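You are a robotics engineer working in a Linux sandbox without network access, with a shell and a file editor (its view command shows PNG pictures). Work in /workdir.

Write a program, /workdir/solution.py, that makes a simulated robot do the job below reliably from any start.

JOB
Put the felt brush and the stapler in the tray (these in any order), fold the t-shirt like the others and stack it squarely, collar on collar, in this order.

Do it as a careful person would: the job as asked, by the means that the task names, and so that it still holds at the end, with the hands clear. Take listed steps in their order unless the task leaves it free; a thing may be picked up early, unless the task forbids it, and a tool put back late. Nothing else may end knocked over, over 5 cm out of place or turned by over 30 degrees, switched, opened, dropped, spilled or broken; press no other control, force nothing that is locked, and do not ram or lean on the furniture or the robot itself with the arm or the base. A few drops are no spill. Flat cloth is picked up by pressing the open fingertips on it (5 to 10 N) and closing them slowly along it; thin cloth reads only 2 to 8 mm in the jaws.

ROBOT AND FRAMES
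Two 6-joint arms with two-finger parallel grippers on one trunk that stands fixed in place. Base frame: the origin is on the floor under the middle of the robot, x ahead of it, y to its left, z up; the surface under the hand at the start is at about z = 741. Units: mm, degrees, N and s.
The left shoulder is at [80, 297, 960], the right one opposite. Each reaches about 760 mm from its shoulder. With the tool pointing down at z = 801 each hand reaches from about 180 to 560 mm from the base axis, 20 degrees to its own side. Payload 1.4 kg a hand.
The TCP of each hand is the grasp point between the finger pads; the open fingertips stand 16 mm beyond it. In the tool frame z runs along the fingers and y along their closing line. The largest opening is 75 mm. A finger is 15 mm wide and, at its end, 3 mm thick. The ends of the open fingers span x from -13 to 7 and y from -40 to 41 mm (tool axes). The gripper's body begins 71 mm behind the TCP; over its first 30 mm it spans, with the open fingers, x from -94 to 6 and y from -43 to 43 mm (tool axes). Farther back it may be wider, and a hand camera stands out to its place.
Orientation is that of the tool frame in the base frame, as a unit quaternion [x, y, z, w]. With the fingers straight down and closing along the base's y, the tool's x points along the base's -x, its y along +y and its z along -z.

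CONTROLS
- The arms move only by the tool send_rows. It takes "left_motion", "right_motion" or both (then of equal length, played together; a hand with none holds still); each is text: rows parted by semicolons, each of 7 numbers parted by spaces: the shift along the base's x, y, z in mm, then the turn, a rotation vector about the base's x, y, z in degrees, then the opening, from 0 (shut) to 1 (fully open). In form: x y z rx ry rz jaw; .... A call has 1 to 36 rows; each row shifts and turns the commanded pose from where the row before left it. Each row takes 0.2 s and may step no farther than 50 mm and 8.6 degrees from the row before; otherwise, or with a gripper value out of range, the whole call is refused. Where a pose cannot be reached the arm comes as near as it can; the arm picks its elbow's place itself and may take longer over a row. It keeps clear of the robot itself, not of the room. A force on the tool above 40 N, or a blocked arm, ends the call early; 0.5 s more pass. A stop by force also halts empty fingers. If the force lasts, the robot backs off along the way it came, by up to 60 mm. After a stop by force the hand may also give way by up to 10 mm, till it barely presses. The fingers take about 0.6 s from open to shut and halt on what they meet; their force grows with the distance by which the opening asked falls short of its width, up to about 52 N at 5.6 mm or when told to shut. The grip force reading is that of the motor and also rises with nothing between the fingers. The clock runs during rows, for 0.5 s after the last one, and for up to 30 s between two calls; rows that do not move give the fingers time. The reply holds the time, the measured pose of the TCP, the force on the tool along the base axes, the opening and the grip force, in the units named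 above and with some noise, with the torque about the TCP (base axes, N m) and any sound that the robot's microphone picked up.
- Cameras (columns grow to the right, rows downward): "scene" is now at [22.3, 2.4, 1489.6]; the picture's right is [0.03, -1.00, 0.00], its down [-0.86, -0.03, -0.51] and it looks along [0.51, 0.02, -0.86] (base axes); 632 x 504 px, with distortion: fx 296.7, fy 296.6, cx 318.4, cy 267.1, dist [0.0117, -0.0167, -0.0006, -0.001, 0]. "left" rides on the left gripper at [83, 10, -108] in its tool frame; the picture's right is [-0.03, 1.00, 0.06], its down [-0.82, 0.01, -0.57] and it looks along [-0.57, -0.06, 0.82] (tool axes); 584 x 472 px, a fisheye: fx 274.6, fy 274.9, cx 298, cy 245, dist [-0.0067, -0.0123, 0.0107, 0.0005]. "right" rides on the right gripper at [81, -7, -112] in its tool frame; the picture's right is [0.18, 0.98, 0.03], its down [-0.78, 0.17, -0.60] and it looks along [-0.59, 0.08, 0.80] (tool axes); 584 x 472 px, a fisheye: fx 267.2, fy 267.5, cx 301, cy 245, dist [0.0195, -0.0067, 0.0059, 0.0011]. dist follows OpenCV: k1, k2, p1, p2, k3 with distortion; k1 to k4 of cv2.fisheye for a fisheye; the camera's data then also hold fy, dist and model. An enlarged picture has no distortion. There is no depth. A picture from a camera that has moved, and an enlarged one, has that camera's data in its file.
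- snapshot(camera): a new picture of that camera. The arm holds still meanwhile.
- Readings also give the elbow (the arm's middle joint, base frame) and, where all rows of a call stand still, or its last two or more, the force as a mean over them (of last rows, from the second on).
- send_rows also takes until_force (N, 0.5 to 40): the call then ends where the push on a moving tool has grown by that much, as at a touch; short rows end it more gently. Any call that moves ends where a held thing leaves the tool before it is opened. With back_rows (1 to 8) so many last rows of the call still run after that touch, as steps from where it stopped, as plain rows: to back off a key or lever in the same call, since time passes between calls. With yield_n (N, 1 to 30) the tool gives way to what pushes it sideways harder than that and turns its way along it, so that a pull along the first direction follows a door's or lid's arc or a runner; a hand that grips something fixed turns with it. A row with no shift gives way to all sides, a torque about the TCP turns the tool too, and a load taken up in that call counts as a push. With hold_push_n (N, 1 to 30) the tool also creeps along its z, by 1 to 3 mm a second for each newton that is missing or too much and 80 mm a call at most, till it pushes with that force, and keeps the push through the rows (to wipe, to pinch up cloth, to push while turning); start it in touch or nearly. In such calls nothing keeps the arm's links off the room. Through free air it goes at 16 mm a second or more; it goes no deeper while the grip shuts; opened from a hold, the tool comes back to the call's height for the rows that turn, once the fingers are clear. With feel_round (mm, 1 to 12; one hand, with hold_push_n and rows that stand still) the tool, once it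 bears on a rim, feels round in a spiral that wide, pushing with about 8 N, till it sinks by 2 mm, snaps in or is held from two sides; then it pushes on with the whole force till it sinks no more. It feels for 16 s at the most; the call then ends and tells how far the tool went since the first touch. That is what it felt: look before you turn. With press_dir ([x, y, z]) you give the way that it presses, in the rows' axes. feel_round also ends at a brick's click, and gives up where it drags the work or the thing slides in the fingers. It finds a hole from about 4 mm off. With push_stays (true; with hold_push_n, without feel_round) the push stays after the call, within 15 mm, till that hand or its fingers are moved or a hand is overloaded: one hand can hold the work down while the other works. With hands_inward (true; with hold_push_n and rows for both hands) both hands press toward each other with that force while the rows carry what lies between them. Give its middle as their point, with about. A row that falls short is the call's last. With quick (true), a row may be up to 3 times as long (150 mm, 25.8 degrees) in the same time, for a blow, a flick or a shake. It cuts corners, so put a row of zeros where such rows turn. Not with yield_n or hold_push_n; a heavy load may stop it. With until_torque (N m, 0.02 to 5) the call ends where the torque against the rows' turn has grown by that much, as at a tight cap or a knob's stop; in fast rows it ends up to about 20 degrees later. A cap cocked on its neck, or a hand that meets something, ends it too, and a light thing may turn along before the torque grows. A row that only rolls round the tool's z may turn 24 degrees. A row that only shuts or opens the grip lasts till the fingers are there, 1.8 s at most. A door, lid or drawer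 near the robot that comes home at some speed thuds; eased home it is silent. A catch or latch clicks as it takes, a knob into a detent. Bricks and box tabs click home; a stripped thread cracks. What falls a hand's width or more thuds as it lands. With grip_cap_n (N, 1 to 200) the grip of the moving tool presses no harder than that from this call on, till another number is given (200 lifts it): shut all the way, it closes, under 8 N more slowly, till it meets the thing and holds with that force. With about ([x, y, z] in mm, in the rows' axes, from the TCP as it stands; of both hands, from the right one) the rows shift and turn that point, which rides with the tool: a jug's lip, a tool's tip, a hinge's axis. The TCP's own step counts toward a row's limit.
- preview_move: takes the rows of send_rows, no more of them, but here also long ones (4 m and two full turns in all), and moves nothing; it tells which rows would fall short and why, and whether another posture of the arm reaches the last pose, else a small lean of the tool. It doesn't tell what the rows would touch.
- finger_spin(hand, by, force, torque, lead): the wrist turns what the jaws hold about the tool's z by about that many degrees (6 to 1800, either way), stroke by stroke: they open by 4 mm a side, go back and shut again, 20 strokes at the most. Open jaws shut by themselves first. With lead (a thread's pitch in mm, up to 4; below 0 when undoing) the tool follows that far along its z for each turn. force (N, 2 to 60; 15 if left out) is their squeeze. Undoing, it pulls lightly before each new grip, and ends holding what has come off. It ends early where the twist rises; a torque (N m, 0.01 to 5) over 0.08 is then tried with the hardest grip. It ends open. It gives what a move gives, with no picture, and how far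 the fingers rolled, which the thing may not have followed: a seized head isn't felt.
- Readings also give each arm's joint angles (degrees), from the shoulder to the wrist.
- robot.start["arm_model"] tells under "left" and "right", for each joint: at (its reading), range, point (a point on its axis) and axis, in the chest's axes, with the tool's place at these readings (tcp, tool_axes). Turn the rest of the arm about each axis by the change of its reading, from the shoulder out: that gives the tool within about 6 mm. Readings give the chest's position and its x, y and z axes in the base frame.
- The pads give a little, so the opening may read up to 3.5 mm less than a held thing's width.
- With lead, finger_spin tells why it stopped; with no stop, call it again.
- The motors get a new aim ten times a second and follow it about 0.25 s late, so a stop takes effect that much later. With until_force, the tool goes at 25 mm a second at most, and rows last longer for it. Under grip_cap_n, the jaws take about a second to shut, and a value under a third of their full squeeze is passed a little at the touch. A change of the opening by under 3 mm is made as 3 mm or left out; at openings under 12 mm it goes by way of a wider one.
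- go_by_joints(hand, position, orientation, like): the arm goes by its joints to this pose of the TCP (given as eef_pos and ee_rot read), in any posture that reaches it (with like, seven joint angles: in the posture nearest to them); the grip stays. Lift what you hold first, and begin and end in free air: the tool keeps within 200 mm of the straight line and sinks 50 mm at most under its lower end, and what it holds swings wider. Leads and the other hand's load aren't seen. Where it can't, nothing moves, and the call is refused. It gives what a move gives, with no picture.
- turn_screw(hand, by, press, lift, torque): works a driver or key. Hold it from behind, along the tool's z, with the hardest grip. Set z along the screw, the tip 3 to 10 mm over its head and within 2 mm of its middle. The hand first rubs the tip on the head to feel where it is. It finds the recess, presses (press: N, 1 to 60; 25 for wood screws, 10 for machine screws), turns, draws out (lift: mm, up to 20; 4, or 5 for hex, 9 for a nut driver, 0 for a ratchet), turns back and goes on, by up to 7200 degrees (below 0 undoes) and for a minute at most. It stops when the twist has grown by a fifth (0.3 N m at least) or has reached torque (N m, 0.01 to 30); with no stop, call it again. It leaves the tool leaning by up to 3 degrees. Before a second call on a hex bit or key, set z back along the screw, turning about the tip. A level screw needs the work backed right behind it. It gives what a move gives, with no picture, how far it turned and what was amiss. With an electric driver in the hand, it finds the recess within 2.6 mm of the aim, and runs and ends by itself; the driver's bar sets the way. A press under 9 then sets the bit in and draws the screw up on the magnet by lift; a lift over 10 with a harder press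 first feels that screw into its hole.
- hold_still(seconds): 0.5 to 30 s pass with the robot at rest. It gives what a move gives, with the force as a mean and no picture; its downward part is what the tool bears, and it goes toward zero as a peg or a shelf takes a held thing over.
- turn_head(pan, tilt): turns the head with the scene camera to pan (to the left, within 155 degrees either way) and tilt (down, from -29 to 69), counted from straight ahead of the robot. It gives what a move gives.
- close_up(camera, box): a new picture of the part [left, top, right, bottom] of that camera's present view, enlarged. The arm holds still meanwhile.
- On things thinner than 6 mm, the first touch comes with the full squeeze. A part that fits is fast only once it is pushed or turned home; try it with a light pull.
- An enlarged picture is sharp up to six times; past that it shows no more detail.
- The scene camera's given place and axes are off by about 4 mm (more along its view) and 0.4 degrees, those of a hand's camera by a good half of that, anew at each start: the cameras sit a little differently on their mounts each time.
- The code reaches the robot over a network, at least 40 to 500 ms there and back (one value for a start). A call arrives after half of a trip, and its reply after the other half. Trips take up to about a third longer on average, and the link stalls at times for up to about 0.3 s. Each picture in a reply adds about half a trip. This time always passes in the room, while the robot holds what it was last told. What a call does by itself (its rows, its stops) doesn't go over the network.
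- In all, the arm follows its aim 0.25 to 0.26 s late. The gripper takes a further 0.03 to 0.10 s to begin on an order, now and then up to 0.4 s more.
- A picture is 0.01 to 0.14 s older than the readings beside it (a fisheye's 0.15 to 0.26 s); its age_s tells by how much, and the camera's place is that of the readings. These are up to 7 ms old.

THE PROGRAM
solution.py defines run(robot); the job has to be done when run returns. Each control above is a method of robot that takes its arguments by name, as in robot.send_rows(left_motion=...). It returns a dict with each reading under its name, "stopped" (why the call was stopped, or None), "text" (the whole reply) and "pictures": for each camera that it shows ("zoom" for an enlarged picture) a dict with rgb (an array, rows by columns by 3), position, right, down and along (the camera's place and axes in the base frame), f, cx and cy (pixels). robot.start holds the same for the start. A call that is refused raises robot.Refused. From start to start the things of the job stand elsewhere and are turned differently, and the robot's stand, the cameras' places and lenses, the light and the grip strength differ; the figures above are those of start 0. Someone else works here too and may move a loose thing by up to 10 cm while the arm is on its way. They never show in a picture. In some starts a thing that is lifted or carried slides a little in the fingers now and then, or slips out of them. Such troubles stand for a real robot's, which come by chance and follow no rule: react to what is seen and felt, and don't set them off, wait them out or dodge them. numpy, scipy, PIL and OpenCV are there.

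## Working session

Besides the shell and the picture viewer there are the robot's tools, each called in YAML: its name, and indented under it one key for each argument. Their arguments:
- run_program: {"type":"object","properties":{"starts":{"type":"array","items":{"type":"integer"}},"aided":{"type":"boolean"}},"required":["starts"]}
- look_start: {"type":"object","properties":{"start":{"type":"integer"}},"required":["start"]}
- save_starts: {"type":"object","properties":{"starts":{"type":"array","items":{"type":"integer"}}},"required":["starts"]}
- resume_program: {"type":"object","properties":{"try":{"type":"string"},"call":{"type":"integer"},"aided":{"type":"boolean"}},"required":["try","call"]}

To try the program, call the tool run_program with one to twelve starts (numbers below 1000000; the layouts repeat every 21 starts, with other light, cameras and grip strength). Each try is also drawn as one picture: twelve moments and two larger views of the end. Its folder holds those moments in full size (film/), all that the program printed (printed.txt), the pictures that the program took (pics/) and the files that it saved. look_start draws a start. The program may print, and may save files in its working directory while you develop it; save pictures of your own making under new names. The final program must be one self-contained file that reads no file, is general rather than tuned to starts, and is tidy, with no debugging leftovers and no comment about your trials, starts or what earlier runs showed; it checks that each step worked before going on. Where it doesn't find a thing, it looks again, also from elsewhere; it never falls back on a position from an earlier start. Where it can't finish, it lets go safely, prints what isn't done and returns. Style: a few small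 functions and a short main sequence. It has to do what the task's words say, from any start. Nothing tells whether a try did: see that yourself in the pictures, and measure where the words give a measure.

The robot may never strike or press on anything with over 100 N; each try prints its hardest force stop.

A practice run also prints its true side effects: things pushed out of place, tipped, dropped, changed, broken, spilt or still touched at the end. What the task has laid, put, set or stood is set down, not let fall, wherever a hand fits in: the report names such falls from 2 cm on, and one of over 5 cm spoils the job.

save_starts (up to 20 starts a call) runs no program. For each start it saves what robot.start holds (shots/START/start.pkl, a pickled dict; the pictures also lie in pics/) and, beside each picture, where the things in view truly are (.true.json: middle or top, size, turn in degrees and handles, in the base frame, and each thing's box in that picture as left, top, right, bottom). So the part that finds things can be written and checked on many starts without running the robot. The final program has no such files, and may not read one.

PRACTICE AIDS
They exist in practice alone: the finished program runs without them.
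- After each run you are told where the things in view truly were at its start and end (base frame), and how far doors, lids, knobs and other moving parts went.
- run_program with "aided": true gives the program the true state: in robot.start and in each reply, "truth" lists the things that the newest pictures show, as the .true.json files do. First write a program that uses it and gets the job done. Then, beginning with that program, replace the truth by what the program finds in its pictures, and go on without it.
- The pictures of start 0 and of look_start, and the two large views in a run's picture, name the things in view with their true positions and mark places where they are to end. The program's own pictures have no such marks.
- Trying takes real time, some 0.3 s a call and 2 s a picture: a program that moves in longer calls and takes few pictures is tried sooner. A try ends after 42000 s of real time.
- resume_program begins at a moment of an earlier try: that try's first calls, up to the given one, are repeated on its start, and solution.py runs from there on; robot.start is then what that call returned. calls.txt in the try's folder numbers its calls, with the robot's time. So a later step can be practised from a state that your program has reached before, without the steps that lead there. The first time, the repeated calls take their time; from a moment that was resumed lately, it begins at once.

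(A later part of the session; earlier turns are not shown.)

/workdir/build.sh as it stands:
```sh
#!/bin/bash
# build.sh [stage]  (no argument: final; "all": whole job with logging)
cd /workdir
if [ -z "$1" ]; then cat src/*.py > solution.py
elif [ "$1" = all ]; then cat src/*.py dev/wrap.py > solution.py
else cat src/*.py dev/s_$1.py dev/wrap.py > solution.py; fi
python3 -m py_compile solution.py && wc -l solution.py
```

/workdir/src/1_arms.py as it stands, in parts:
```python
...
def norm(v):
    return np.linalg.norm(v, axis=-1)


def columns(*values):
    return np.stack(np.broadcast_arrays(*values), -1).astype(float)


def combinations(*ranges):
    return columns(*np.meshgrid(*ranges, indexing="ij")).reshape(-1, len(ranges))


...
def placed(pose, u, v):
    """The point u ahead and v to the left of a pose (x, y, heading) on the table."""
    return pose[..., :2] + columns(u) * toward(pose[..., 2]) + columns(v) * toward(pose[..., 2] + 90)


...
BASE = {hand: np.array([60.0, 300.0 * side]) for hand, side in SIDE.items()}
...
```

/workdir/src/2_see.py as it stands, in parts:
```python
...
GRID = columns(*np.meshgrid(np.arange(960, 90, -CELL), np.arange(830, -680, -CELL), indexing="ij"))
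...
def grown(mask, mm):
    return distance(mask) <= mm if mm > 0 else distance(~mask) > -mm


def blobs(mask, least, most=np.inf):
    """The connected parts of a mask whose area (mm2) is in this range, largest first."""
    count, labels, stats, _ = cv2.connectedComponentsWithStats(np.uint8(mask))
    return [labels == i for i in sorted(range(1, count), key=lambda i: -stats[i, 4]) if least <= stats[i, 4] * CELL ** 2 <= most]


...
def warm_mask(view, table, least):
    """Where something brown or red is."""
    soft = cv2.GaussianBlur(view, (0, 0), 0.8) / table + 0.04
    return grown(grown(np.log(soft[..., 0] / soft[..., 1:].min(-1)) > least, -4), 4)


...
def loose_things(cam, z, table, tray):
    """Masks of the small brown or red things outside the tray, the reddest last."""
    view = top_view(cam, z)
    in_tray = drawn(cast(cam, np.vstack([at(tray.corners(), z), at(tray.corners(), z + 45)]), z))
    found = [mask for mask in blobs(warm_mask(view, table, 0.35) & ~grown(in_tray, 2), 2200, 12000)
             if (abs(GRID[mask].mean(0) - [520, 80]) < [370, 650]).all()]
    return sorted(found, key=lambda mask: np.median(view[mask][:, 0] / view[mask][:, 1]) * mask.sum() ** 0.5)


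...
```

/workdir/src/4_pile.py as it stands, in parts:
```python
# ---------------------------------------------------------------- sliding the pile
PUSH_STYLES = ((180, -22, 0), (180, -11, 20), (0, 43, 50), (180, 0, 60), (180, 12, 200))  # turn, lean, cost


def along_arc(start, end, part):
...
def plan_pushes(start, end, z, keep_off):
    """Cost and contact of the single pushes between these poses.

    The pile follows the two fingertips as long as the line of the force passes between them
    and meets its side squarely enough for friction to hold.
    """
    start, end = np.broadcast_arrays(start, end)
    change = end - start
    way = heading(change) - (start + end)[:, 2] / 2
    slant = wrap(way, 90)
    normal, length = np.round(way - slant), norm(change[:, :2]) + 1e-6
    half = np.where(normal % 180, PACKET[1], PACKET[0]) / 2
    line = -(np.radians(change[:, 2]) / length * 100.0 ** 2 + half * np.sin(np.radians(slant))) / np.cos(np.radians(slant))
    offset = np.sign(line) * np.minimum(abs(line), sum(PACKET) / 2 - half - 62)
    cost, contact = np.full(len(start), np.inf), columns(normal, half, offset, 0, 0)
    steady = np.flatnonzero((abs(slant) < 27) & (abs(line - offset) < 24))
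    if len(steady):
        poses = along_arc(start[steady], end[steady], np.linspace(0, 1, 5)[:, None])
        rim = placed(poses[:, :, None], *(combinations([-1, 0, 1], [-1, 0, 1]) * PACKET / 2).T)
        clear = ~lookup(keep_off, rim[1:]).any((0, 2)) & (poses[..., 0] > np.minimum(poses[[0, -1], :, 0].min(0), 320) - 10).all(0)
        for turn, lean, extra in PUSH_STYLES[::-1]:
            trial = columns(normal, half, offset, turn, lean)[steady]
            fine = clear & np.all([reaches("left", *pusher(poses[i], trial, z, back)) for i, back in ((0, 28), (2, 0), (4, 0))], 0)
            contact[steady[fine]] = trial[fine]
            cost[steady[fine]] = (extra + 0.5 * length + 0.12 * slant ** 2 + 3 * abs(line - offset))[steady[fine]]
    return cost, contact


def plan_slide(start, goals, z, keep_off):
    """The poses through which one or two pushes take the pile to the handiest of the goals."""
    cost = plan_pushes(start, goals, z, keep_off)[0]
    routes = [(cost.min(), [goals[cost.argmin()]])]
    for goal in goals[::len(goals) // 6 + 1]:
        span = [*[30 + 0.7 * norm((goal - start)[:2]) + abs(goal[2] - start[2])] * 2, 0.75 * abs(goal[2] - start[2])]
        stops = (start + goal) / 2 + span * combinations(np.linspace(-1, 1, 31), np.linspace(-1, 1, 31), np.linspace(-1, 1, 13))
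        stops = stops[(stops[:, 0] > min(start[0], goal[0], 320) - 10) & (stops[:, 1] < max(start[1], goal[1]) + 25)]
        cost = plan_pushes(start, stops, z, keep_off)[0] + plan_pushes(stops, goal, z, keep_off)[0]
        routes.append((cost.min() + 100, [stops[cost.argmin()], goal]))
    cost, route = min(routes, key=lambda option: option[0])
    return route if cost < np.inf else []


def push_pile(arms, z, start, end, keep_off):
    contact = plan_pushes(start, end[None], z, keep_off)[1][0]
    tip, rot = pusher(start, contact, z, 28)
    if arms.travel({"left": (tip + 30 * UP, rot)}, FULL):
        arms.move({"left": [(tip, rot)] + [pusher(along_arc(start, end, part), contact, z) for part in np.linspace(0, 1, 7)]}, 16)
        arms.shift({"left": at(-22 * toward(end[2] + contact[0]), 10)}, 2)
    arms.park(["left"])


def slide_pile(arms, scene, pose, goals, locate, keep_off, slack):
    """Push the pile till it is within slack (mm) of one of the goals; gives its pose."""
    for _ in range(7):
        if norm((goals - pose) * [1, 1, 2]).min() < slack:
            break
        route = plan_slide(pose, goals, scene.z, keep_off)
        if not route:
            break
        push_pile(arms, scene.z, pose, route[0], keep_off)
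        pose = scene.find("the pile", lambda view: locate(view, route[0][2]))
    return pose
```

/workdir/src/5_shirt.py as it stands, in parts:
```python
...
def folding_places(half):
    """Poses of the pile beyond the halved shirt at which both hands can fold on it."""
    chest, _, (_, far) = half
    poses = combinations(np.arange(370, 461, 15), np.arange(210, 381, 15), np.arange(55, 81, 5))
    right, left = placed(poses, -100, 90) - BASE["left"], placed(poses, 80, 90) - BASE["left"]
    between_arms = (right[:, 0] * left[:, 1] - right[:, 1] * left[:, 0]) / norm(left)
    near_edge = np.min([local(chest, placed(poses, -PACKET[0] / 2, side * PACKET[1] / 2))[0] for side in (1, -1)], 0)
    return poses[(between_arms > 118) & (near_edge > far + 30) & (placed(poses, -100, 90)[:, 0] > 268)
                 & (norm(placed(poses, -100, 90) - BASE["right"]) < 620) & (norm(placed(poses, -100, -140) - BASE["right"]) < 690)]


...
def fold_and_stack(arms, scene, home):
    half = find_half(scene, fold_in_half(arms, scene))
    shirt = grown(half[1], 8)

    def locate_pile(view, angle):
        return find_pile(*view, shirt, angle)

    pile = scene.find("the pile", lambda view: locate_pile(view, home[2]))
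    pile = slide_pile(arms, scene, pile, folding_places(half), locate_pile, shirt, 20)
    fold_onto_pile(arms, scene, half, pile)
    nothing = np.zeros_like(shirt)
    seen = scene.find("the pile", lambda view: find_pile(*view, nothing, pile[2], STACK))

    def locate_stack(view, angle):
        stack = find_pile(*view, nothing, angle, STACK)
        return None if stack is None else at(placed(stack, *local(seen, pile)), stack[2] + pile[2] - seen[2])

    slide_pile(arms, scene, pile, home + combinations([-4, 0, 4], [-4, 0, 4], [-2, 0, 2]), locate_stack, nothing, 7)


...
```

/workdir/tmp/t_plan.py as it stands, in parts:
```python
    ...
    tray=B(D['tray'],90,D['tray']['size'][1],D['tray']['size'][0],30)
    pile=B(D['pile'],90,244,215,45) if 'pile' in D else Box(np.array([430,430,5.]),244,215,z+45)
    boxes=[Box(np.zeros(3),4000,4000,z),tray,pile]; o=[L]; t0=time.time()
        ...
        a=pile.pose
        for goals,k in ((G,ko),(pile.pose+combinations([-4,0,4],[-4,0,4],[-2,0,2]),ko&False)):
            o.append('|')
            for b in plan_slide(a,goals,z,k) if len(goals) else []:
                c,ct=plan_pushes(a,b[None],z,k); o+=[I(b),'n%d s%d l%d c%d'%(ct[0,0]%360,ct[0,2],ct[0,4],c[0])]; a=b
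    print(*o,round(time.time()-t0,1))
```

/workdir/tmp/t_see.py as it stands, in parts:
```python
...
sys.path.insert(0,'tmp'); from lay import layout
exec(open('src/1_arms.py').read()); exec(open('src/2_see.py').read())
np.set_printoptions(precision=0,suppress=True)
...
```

View /workdir/tmp/a.png

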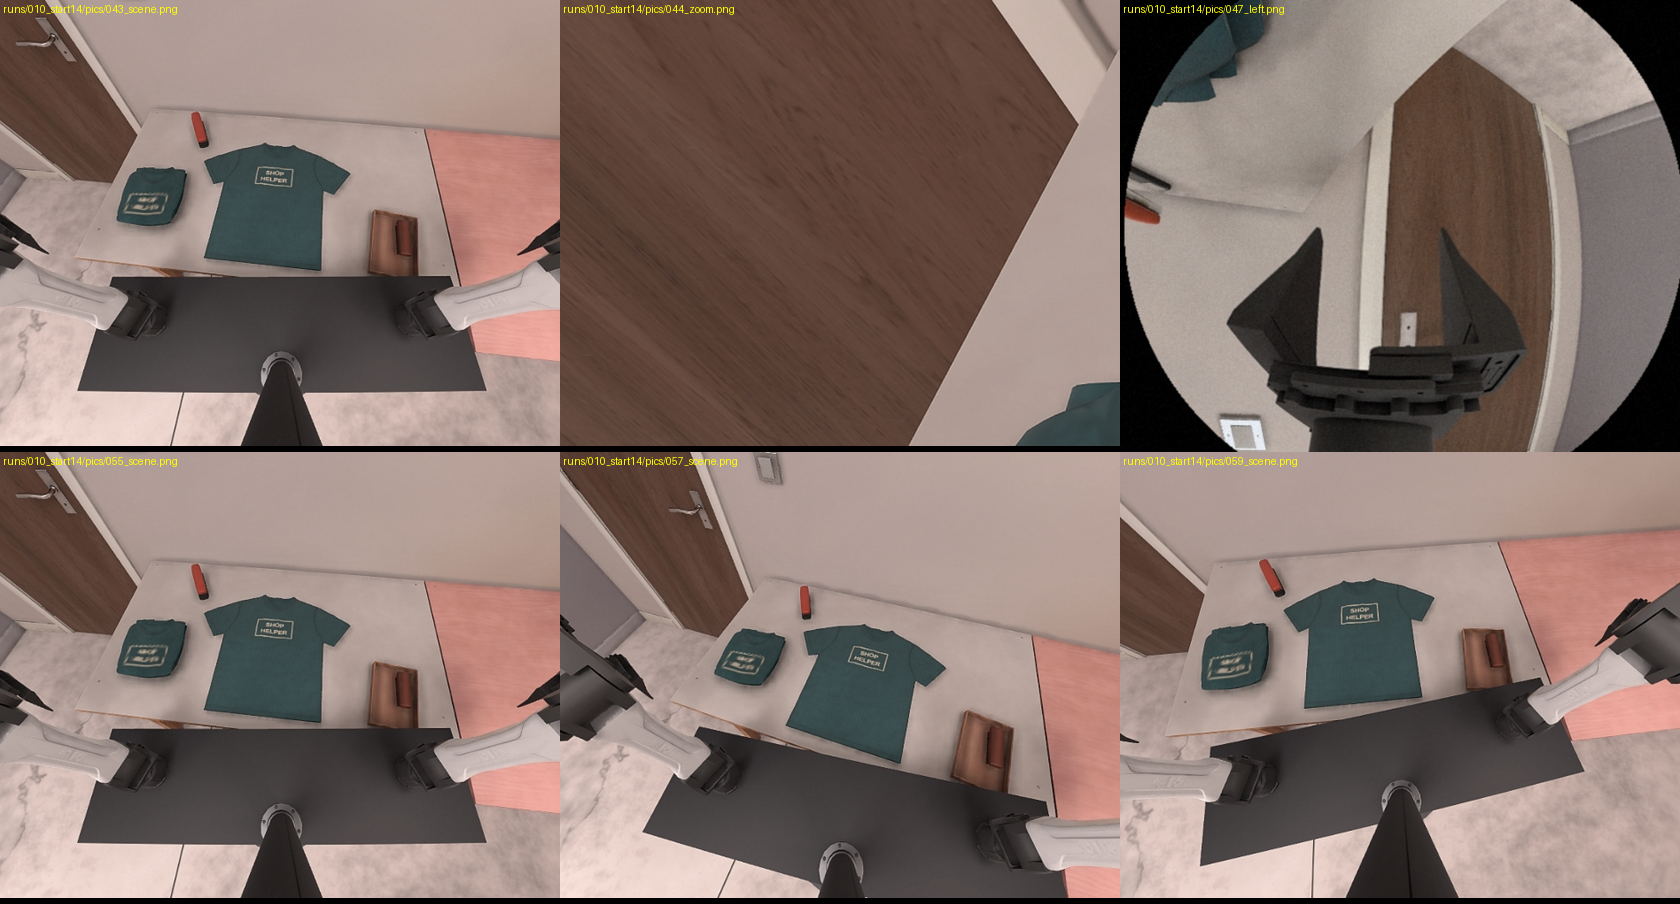

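```bash
cd /workdir && python3 - <<'EOF'
import re
def sub(f,a,b):
    s=open(f).read(); assert s.count(a)==1,(f,a,s.count(a)); open(f,'w').write(s.replace(a,b))
sub('src/2_see.py','''    found = [mask for mask in blobs(warm_mask(view, table, 0.35) & ~grown(in_tray, 2), 2200, 12000)
             if (abs(GRID[mask].mean(0) - [520, 80]) < [370, 650]).all()]
''','''    beyond = warm_mask(view, table, 0.14) & ~in_tray
    found = [mask for mask in blobs(warm_mask(view, table, 0.35) & ~grown(in_tray, 2), 2200, 12000)
             if (abs(GRID[mask].mean(0) - [550, 80]) < [380, 650]).all() and beyond[grown(mask, 22) & ~grown(mask, 12)].mean() < 0.45]
''')
s=open('src/4_pile.py').read()
i,j=s.index('def plan_slide'),s.index('def push_pile')
s=s[:i]+'''def plan_slide(start, goals, z, keep_off):
    """Cost and poses of the best way to push the pile to one of the goals (pose, cost), in up to three pushes."""
    ends = np.vstack([start, goals[:, :3]])
    low, high = ends.min(0) - [70, 90, 12], ends.max(0) + [90, 25, 12]
    stops = np.random.default_rng(0).uniform(low, high, (12000, 3))
    routes, costs, options = start[None, None], np.zeros(1), []
    for count in (1, 2, 3):
        last = [costs + plan_pushes(routes[:, -1], goal[:3], z, keep_off)[0] + goal[3] for goal in goals]
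        goal, route = np.unravel_index(np.argmin(last), np.shape(last))
        options.append((last[goal][route], [*routes[route, 1:], goals[goal, :3]]))
        route, stop = np.random.default_rng(0).integers([len(routes), len(stops)], size=(12000 * count, 2)).T
        longer = costs[route] + plan_pushes(routes[route, -1], stops[stop], z, keep_off)[0]
        kept = longer < min(option[0] for option in options) - PUSH_COST
        if count == 3 or not kept.any():
            break
        routes, costs = np.hstack([routes[route], stops[stop, None]])[kept], longer[kept]
    return min(options, key=lambda option: option[0])


'''+s[j:]
s=s.replace("(extra + 0.5 * length","(PUSH_COST + extra + 0.5 * length").replace("# turn, lean, cost\n","# turn, lean, cost\nPUSH_COST = 100.0\n")
s=s.replace('''        if norm((goals - pose) * [1, 1, 2]).min() < slack:
            break
        route = plan_slide(pose, goals, scene.z, keep_off)
        if not route:
''','''        if norm((goals[:, :3] - pose) * [1, 1, 2]).min() < slack:
            break
        cost, route = plan_slide(pose, goals, scene.z, keep_off)
        if cost == np.inf:
''')
open('src/4_pile.py','w').write(s)
sub('src/5_shirt.py','''    return poses[(between_arms > 118) & (near_edge > far + 30) & (placed(poses, -100, 90)[:, 0] > 268)
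                 & (norm(placed(poses, -100, 90) - BASE["right"]) < 620) & (norm(placed(poses, -100, -140) - BASE["right"]) < 690)]
''','''    poses = poses[(between_arms > 118) & (near_edge > far + 30) & (placed(poses, -100, 90)[:, 0] > 268)
                  & (norm(placed(poses, -100, 90) - BASE["right"]) < 620) & (norm(placed(poses, -100, -140) - BASE["right"]) < 690)]
    return columns(*poses.T, 3 * abs(poses[:, 0] - 395))
''')
sub('src/5_shirt.py','home + combinations([-4, 0, 4], [-4, 0, 4], [-2, 0, 2])','[*home, 0] + combinations([-4, 0, 4], [-4, 0, 4], [-2, 0, 2], [0])')
sub('tmp/t_plan.py','''(pile.pose+combinations([-4,0,4],[-4,0,4],[-2,0,2]),ko&False)''','''([*pile.pose,0]+combinations([-4,0,4],[-4,0,4],[-2,0,2],[0]),ko&False)''')
sub('tmp/t_plan.py','plan_slide(a,goals,z,k) if','plan_slide(a,goals,z,k)[1] if')
sub('tmp/t_plan.py',"c%d'%(ct[0,0]%360,ct[0,2],ct[0,4],c[0])","c%d'%(ct[0,0]%360,ct[0,2],ct[0,4],min(c[0],9999))")
sub('tmp/t_plan.py','430,430,5.','471,448,0.')
EOF
python3 tmp/t_plan.py p
```

```text
0 [331 526   5] 135 | [419 374  59] n270 s-50 l-11 c208 [400 330  70] n180 s-45 l0 c187 | [418 392  53] n0 s20 l-22 c150 [335 522   7] n90 s47 l-11 c197 14.9
1 [382 477  22] 179 | [423 402  62] n270 s-58 l-22 c164 [400 330  80] n180 s-42 l0 c197 | [435 418  59] n0 s41 l-22 c147 [378 473  24] n90 s60 l0 c230 12.9
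2 [333 468   8] 100 | [409 297  55] n270 s-29 l-22 c200 [400 285  60] n180 s-45 l-11 c139 | [329 464   6] n90 s60 l0 c306 7.4
3 [426 479  -7] 193 | [451 350  41] n270 s-52 l0 c230 [400 285  60] n180 s-42 l12 c341 | [463 411  31] n0 s-2 l43 c260 [430 483  -5] n90 s59 l-22 c155 11.6
4 [416 357   8] 193 | [435 279  46] n270 s-58 l-22 c162 [400 240  55] n180 s-25 l0 c186 | [454 290  39] n0 s45 l-22 c141 [416 357  10] n90 s56 l0 c201 10.0
5 [369 466  11] 116 | [422 354  55] n270 s-47 l-22 c168 [400 315  65] n180 s-42 l0 c182 | [428 367  48] n0 s38 l-22 c133 [373 462  11] n90 s58 l-11 c174 9.6
6 [405 501  -3] 193 | [426 305  45] n270 s-15 l0 c284 [400 285  60] n180 s-45 l0 c218 | [451 343  47] n0 s39 l-22 c141 [401 497  -5] n90 s60 l0 c246 12.0
7 [327 517  12] 145 | [417 369  61] n270 s-39 l-22 c189 [400 330  70] n180 s-38 l0 c181 | [412 382  51] n0 s30 l-22 c158 [331 513  12] n90 s42 l-11 c197 12.5
8 [354 572  -5] 79 | [383 353  47] n270 s-16 l12 c431 [430 300  60] n270 s-11 l43 c201 | [341 497  -4] n90 s58 l0 c269 [350 568  -7] n90 s9 l-22 c136 12.8
9 [398 513  20] 121 | [430 376  58] n270 s0 l-11 c270 [400 315  75] n180 s-37 l0 c195 | [452 423  58] n0 s29 l-22 c160 [394 509  22] n90 s60 l0 c250 10.7
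10 [414 384   3] 193 | [435 295  44] n270 s-59 l-22 c158 [400 255  60] n180 s-45 l0 c195 | [461 315  47] n0 s45 l-22 c153 [410 388   5] n90 s60 l0 c231 9.1
11 [406 369 -20] 193 | [382 243  42] n270 s-47 l-11 c240 [415 270  60] n0 s-45 l-22 c155 | [449 249  41] n270 s60 l-22 c153 [402 373 -18] n90 s60 l0 c242 7.3
12 [370 547  -3] 146 | [402 426  61] n270 s-60 l0 c259 [385 345  75] n180 s-45 l0 c240 | [447 328  45] n270 s56 l-22 c158 [374 543  -1] n90 s40 l0 c274 12.3
13 [417 454  -7] 193 | [420 357  51] n270 s-60 l-11 c251 [385 300  75] n180 s-45 l0 c220 | [398 381  61] n0 s2 l-22 c160 [453 337  36] n270 s55 l-22 c136 [417 450  -5] n90 s56 l-11 c179 10.1
14 [471 448   0] 193 | [468 344  44] n270 s-33 l0 c281 [400 240  70] n180 s-35 l12 c362 | [450 333  52] n0 s28 l-22 c152 [490 384  29] n0 s38 l43 c197 [467 452   2] n90 s59 l-11 c157 11.2
15 [352 367  -8] 193 | [378 245  37] n270 s-58 l-11 c183 [430 300  60] n0 s-45 l-22 c146 | [348 371  -6] n90 s60 l0 c305 6.9
16 [347 418 -20] 193 | [384 249  40] n270 s-60 l-11 c222 [430 300  60] n0 s-45 l-22 c138 | [343 422 -18] n90 s60 l0 c278 7.6
17 [257 479  -2] 179 | [380 257  44] n270 s-47 l-11 c255 [415 285  60] n0 s-38 l-22 c142 | [261 475   0] n90 s26 l0 c292 11.9
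18 [494 483 -15] 193 | [385 255  75] n180 s-45 l0 c9999 | [412 340  50] n0 s27 l-22 c156 [466 289  25] n270 s43 l-22 c146 [490 479 -17] n90 s59 l-11 c230 6.9
19 [321 465   0] 193 | [385 244  48] n270 s-21 l-22 c222 [400 255  55] n0 s-31 l-22 c137 | [317 461  -2] n90 s53 l0 c273 12.6
20 [313 334   7] 193 | [403 236  41] n270 s-60 l-22 c279 [430 255  55] n0 s-45 l-22 c151 | [405 227  60] n180 s-6 l0 c188 [317 330   9] n90 s55 l0 c232 13.8
```

```bash
cd /workdir && ./build.sh all
```

```text
825 solution.py
```

run_program:
  starts: [2,5,7,10,13,15,17,20]
  aided: true

```text
start 2: the program ran to its end; ended at 401 s after 138 calls; force stops 0; side effects: none; picture: runs/011_start2/film.png
truly, at the start (base frame, mm): felt brush middle [531.0, -294.0, 765.0], turned 9.0 degrees; tray top [347.0, -273.0, 753.0], turned 87.0 degrees; stapler middle [674.0, 476.0, 764.0], turned 3.0 degrees; t-shirt middle [471.0, 135.0, 751.0], its own corners (two of the hem, then the upper outer ends) [[213.0, 314.0, 750.0], [214.0, -48.0, 750.0], [516.0, -34.0, 767.0], [600.0, 406.0, 750.0]], the middle of its top edge [694.0, 130.0, 750.0], 99% lying open; folded t-shirt middle [333.0, 468.0, 779.0], turned -82.0 degrees; folded t-shirt middle [344.0, 479.0, 759.0], turned -84.0 degrees; tray middle [347.0, -273.0, 763.0], turned -93.0 degrees
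truly, at the end (base frame, mm): felt brush middle [363.0, -298.0, 771.0], turned 0.0 degrees; tray top [347.0, -273.0, 753.0], turned 87.0 degrees; stapler middle [368.0, -227.0, 769.0], turned 0.0 degrees; t-shirt middle [311.0, 578.0, 783.0], its own corners (two of the hem, then the upper outer ends) [[362.0, 625.0, 756.0], [402.0, 590.0, 750.0], [374.0, 531.0, 791.0], [309.0, 587.0, 754.0]], the middle of its top edge [407.0, 630.0, 787.0], 20% lying open; folded t-shirt middle [337.0, 468.0, 779.0], turned -78.0 degrees; folded t-shirt middle [351.0, 472.0, 759.0], turned -80.0 degrees; tray middle [347.0, -273.0, 763.0], turned -93.0 degrees; stapler arm middle [370.0, -227.0, 795.0], turned to -0.0 degrees (shut 0.0, open 9.0)
truly, parts that move: stapler arm turns from 0 (shut) to 9 (open) degrees: -0 at the start, -0 to -0 on the way, -0 at the end

start 5: the program ran to its end; ended at 254 s after 117 calls; force stops 0; side effects: none; picture: runs/011_start5/film.png
truly, at the start (base frame, mm): felt brush middle [533.0, -296.0, 756.0], turned -78.0 degrees; tray top [371.0, -302.0, 745.0], turned 96.0 degrees; stapler middle [663.0, 438.0, 756.0], turned -123.0 degrees; t-shirt middle [480.0, 81.0, 742.0], its own corners (two of the hem, then the upper outer ends) [[220.0, 258.0, 741.0], [225.0, -106.0, 741.0], [552.0, -114.0, 757.0], [606.0, 353.0, 741.0]], the middle of its top edge [704.0, 79.0, 741.0], 100% lying open; folded t-shirt middle [370.0, 466.0, 770.0], turned -79.0 degrees; folded t-shirt middle [381.0, 479.0, 750.0], turned -82.0 degrees; tray middle [371.0, -302.0, 754.0], turned -84.0 degrees; stapler arm middle [662.0, 437.0, 783.0], turned to -0.0 degrees (shut 0.0, open 9.0)
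truly, at the end (base frame, mm): felt brush middle [412.0, -317.0, 761.0], turned 7.0 degrees; tray top [371.0, -302.0, 745.0], turned 96.0 degrees; stapler middle [348.0, -272.0, 762.0], turned -173.0 degrees; t-shirt middle [524.0, 79.0, 761.0], its own corners (two of the hem, then the upper outer ends) [[348.0, 105.0, 741.0], [627.0, -20.0, 741.0], [732.0, -25.0, 740.0], [316.0, 154.0, 740.0]], the middle of its top edge [539.0, 92.0, 741.0], 25% lying open; folded t-shirt middle [370.0, 466.0, 770.0], turned -79.0 degrees; folded t-shirt middle [381.0, 479.0, 750.0], turned -82.0 degrees; stapler arm middle [347.0, -272.0, 788.0], turned to -0.0 degrees (shut 0.0, open 9.0); tray middle [371.0, -302.0, 754.0], turned -84.0 degrees
truly, parts that move: stapler arm turns from 0 (shut) to 9 (open) degrees: -0 at the start, -0 to -0 on the way, -0 at the end
EXC <run_path>.Stuck: cannot make out the halved shirt

start 7: the program ran to its end; ended at 308 s after 124 calls; force stops 1, the hardest at 40 N; side effects: none; picture: runs/011_start7/film.png
truly, at the start (base frame, mm): felt brush middle [557.0, -233.0, 762.0], turned -146.0 degrees; tray top [318.0, -298.0, 751.0], turned 96.0 degrees; stapler middle [529.0, 526.0, 763.0], turned -107.0 degrees; t-shirt middle [445.0, 108.0, 750.0], its own corners (two of the hem, then the upper outer ends) [[176.0, 267.0, 748.0], [202.0, -98.0, 748.0], [622.0, -94.0, 747.0], [558.0, 382.0, 748.0]], the middle of its top edge [652.0, 122.0, 771.0], 96% lying open; folded t-shirt middle [327.0, 517.0, 777.0], turned -78.0 degrees; folded t-shirt middle [338.0, 530.0, 756.0], turned -80.0 degrees; stapler arm middle [529.0, 525.0, 790.0], turned to -0.0 degrees (shut 0.0, open 9.0); tray middle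 [318.0, -298.0, 761.0], turned -84.0 degrees
truly, at the end (base frame, mm): felt brush middle [348.0, -327.0, 767.0], turned -170.0 degrees; tray top [318.0, -298.0, 751.0], turned 96.0 degrees; stapler middle [302.0, -275.0, 768.0], turned -171.0 degrees; t-shirt middle [280.0, 491.0, 793.0], its own corners (two of the hem, then the upper outer ends) [[419.0, 579.0, 789.0], [374.0, 535.0, 789.0], [263.0, 547.0, 789.0], [311.0, 459.0, 796.0]], the middle of its top edge [376.0, 494.0, 798.0], 26% lying open; folded t-shirt middle [347.0, 522.0, 777.0], turned -72.0 degrees; folded t-shirt middle [352.0, 524.0, 756.0], turned -70.0 degrees; stapler arm middle [300.0, -275.0, 795.0], turned to -0.0 degrees (shut 0.0, open 9.0); tray middle [318.0, -298.0, 761.0], turned -84.0 degrees
truly, parts that move: stapler arm turns from 0 (shut) to 9 (open) degrees: -0 at the start, -0 to -0 on the way, -0 at the end

start 10: the program ran to its end; ended at 133 s after 79 calls; force stops 0; side effects: none; picture: runs/011_start10/film.png
truly, at the start (base frame, mm): felt brush middle [543.0, -346.0, 757.0], turned 172.0 degrees; tray top [339.0, -413.0, 745.0], turned 88.0 degrees; stapler middle [739.0, 298.0, 756.0], turned -154.0 degrees; t-shirt middle [489.0, -9.0, 742.0], its own corners (two of the hem, then the upper outer ends) [[236.0, 182.0, 741.0], [223.0, -182.0, 743.0], [606.0, -288.0, 742.0], [625.0, 261.0, 742.0]], the middle of its top edge [713.0, -17.0, 741.0], 100% lying open; folded t-shirt middle [414.0, 384.0, 771.0], turned -87.0 degrees; folded t-shirt middle [427.0, 391.0, 750.0], turned -90.0 degrees; tray middle [339.0, -413.0, 755.0], turned -92.0 degrees
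truly, at the end (base frame, mm): felt brush middle [364.0, -448.0, 762.0], turned -179.0 degrees; stapler middle [331.0, -385.0, 761.0], turned -180.0 degrees; t-shirt middle [543.0, 27.0, 764.0], its own corners (two of the hem, then the upper outer ends) [[385.0, 49.0, 741.0], [668.0, -69.0, 741.0], [696.0, -96.0, 741.0], [337.0, 114.0, 741.0]], the middle of its top edge [577.0, 29.0, 741.0], 25% lying open; tray middle [339.0, -413.0, 755.0], turned -92.0 degrees; folded t-shirt middle [414.0, 384.0, 771.0], turned -87.0 degrees; stapler arm middle [330.0, -385.0, 787.0], turned to -0.0 degrees (shut 0.0, open 9.0); folded t-shirt middle [427.0, 391.0, 750.0], turned -90.0 degrees
truly, parts that move: stapler arm turns from 0 (shut) to 9 (open) degrees: -0 at the start, -0 to -0 on the way, -0 at the end
EXC <run_path>.Stuck: cannot make out the halved shirt

start 13: the program ran to its end; ended at 371 s after 133 calls; force stops 0; side effects: none; picture: runs/011_start13/film.png
truly, at the start (base frame, mm): felt brush middle [494.0, -365.0, 762.0], turned -139.0 degrees; tray top [284.0, -362.0, 750.0], turned 85.0 degrees; stapler middle [687.0, 368.0, 760.0], turned -141.0 degrees; t-shirt middle [447.0, 28.0, 748.0], its own corners (two of the hem, then the upper outer ends) [[201.0, 227.0, 747.0], [176.0, -137.0, 748.0], [574.0, -206.0, 758.0], [594.0, 290.0, 747.0]], the middle of its top edge [669.0, 9.0, 747.0], 100% lying open; tray middle [284.0, -362.0, 758.0], turned -95.0 degrees; folded t-shirt middle [417.0, 454.0, 776.0], turned -97.0 degrees; folded t-shirt middle [426.0, 454.0, 755.0], turned -100.0 degrees
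truly, at the end (base frame, mm): felt brush middle [297.0, -378.0, 767.0], turned 179.0 degrees; tray top [284.0, -362.0, 750.0], turned 85.0 degrees; stapler middle [271.0, -334.0, 765.0], turned 174.0 degrees; t-shirt middle [432.0, 440.0, 800.0], its own corners (two of the hem, then the upper outer ends) [[534.0, 455.0, 788.0], [563.0, 376.0, 776.0], [458.0, 438.0, 787.0], [462.0, 403.0, 800.0]], the middle of its top edge [539.0, 429.0, 794.0], 27% lying open; stapler arm middle [269.0, -334.0, 790.0], turned to -0.0 degrees (shut 0.0, open 9.0); tray middle [284.0, -362.0, 758.0], turned -95.0 degrees; folded t-shirt middle [438.0, 439.0, 776.0], turned -91.0 degrees; folded t-shirt middle [438.0, 441.0, 755.0], turned -91.0 degrees
truly, parts that move: stapler arm turns from 0 (shut) to 9 (open) degrees: -0 at the start, -0 to -0 on the way, -0 at the end

start 15: the program ran to its end; ended at 358 s after 138 calls; force stops 0; side effects: none; picture: runs/011_start15/film.png
truly, at the start (base frame, mm): felt brush middle [532.0, -401.0, 755.0], turned 22.0 degrees; tray top [265.0, -404.0, 743.0], turned 88.0 degrees; stapler middle [616.0, 319.0, 754.0], turned -177.0 degrees; t-shirt middle [457.0, -16.0, 742.0], its own corners (two of the hem, then the upper outer ends) [[405.0, 54.0, 757.0], [172.0, -158.0, 742.0], [545.0, -299.0, 741.0], [609.0, 246.0, 741.0]], the middle of its top edge [674.0, -38.0, 740.0], 95% lying open; folded t-shirt middle [352.0, 367.0, 769.0], turned -98.0 degrees; folded t-shirt middle [361.0, 368.0, 749.0], turned -100.0 degrees; tray middle [265.0, -404.0, 752.0], turned -92.0 degrees; stapler arm middle [614.0, 319.0, 779.0], turned to -0.0 degrees (shut 0.0, open 9.0)
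truly, at the end (base frame, mm): felt brush middle [285.0, -427.0, 760.0], turned -3.0 degrees; tray top [265.0, -403.0, 743.0], turned 88.0 degrees; stapler middle [249.0, -374.0, 759.0], turned 177.0 degrees; t-shirt middle [353.0, 503.0, 764.0], its own corners (two of the hem, then the upper outer ends) [[463.0, 487.0, 740.0], [463.0, 447.0, 781.0], [362.0, 416.0, 781.0], [337.0, 522.0, 739.0]], the middle of its top edge [464.0, 512.0, 752.0], 22% lying open; stapler arm middle [248.0, -374.0, 784.0], turned to -0.0 degrees (shut 0.0, open 9.0); tray middle [265.0, -403.0, 752.0], turned -92.0 degrees; folded t-shirt middle [339.0, 373.0, 769.0], turned -97.0 degrees; folded t-shirt middle [352.0, 375.0, 749.0], turned -96.0 degrees
truly, parts that move: stapler arm turns from 0 (shut) to 9 (open) degrees: -0 at the start, -0 to -0 on the way, -0 at the end

start 17: the program ran to its end; ended at 145 s after 78 calls; force stops 0; side effects: none; picture: runs/011_start17/film.png
truly, at the start (base frame, mm): felt brush middle [496.0, -263.0, 751.0], turned -75.0 degrees; tray top [321.0, -313.0, 740.0], turned 102.0 degrees; stapler middle [639.0, 417.0, 750.0], turned 172.0 degrees; t-shirt middle [427.0, 102.0, 738.0], its own corners (two of the hem, then the upper outer ends) [[294.0, 167.0, 750.0], [178.0, -96.0, 737.0], [571.0, -161.0, 738.0], [530.0, 387.0, 737.0]], the middle of its top edge [648.0, 120.0, 736.0], 100% lying open; folded t-shirt middle [257.0, 479.0, 766.0], turned -92.0 degrees; folded t-shirt middle [267.0, 477.0, 745.0], turned -94.0 degrees; tray middle [321.0, -313.0, 749.0], turned -78.0 degrees; stapler arm middle [637.0, 418.0, 775.0], turned to -0.0 degrees (shut 0.0, open 9.0)
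truly, at the end (base frame, mm): felt brush middle [358.0, -325.0, 756.0], turned 12.0 degrees; tray top [321.0, -313.0, 740.0], turned 102.0 degrees; stapler middle [306.0, -290.0, 755.0], turned -165.0 degrees; t-shirt middle [504.0, 43.0, 758.0], its own corners (two of the hem, then the upper outer ends) [[347.0, 120.0, 736.0], [620.0, -48.0, 736.0], [669.0, -80.0, 736.0], [305.0, 131.0, 736.0]], the middle of its top edge [512.0, 55.0, 737.0], 24% lying open; folded t-shirt middle [257.0, 479.0, 766.0], turned -92.0 degrees; folded t-shirt middle [267.0, 477.0, 745.0], turned -94.0 degrees; stapler arm middle [305.0, -290.0, 780.0], turned to -0.0 degrees (shut 0.0, open 9.0); tray middle [321.0, -313.0, 749.0], turned -78.0 degrees
truly, parts that move: stapler arm turns from 0 (shut) to 9 (open) degrees: -0 at the start, -0 to -0 on the way, -0 at the end
EXC <run_path>.Stuck: cannot make out the halved shirt

start 20: the program ran to its end; ended at 136 s after 76 calls; force stops 0; side effects: none; picture: runs/011_start20/film.png
truly, at the start (base frame, mm): felt brush middle [577.0, -383.0, 759.0], turned 130.0 degrees; tray top [294.0, -423.0, 747.0], turned 85.0 degrees; stapler middle [532.0, 402.0, 758.0], turned -103.0 degrees; t-shirt middle [444.0, -33.0, 744.0], its own corners (two of the hem, then the upper outer ends) [[185.0, 150.0, 744.0], [246.0, -142.0, 757.0], [569.0, -308.0, 744.0], [573.0, 240.0, 744.0]], the middle of its top edge [668.0, -35.0, 744.0], 100% lying open; folded t-shirt middle [313.0, 334.0, 773.0], turned -83.0 degrees; folded t-shirt middle [325.0, 345.0, 752.0], turned -86.0 degrees; tray middle [294.0, -423.0, 756.0], turned -95.0 degrees; stapler arm middle [531.0, 401.0, 783.0], turned to -0.0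 degrees (shut 0.0, open 9.0)
truly, at the end (base frame, mm): felt brush middle [323.0, -449.0, 764.0], turned -179.0 degrees; tray top [294.0, -423.0, 747.0], turned 85.0 degrees; stapler middle [292.0, -397.0, 763.0], turned -4.0 degrees; t-shirt middle [530.0, 36.0, 762.0], its own corners (two of the hem, then the upper outer ends) [[371.0, 73.0, 744.0], [646.0, -52.0, 744.0], [698.0, -87.0, 743.0], [331.0, 114.0, 743.0]], the middle of its top edge [554.0, 45.0, 744.0], 23% lying open; stapler arm middle [293.0, -397.0, 789.0], turned to -0.0 degrees (shut 0.0, open 9.0); tray middle [294.0, -423.0, 756.0], turned -95.0 degrees; folded t-shirt middle [313.0, 334.0, 773.0], turned -83.0 degrees; folded t-shirt middle [325.0, 345.0, 752.0], turned -86.0 degrees
truly, parts that move: stapler arm turns from 0 (shut) to 9 (open) degrees: -0 at the start, -0 to -0 on the way, -0 at the end
EXC <run_path>.Stuck: cannot make out the halved shirt
```

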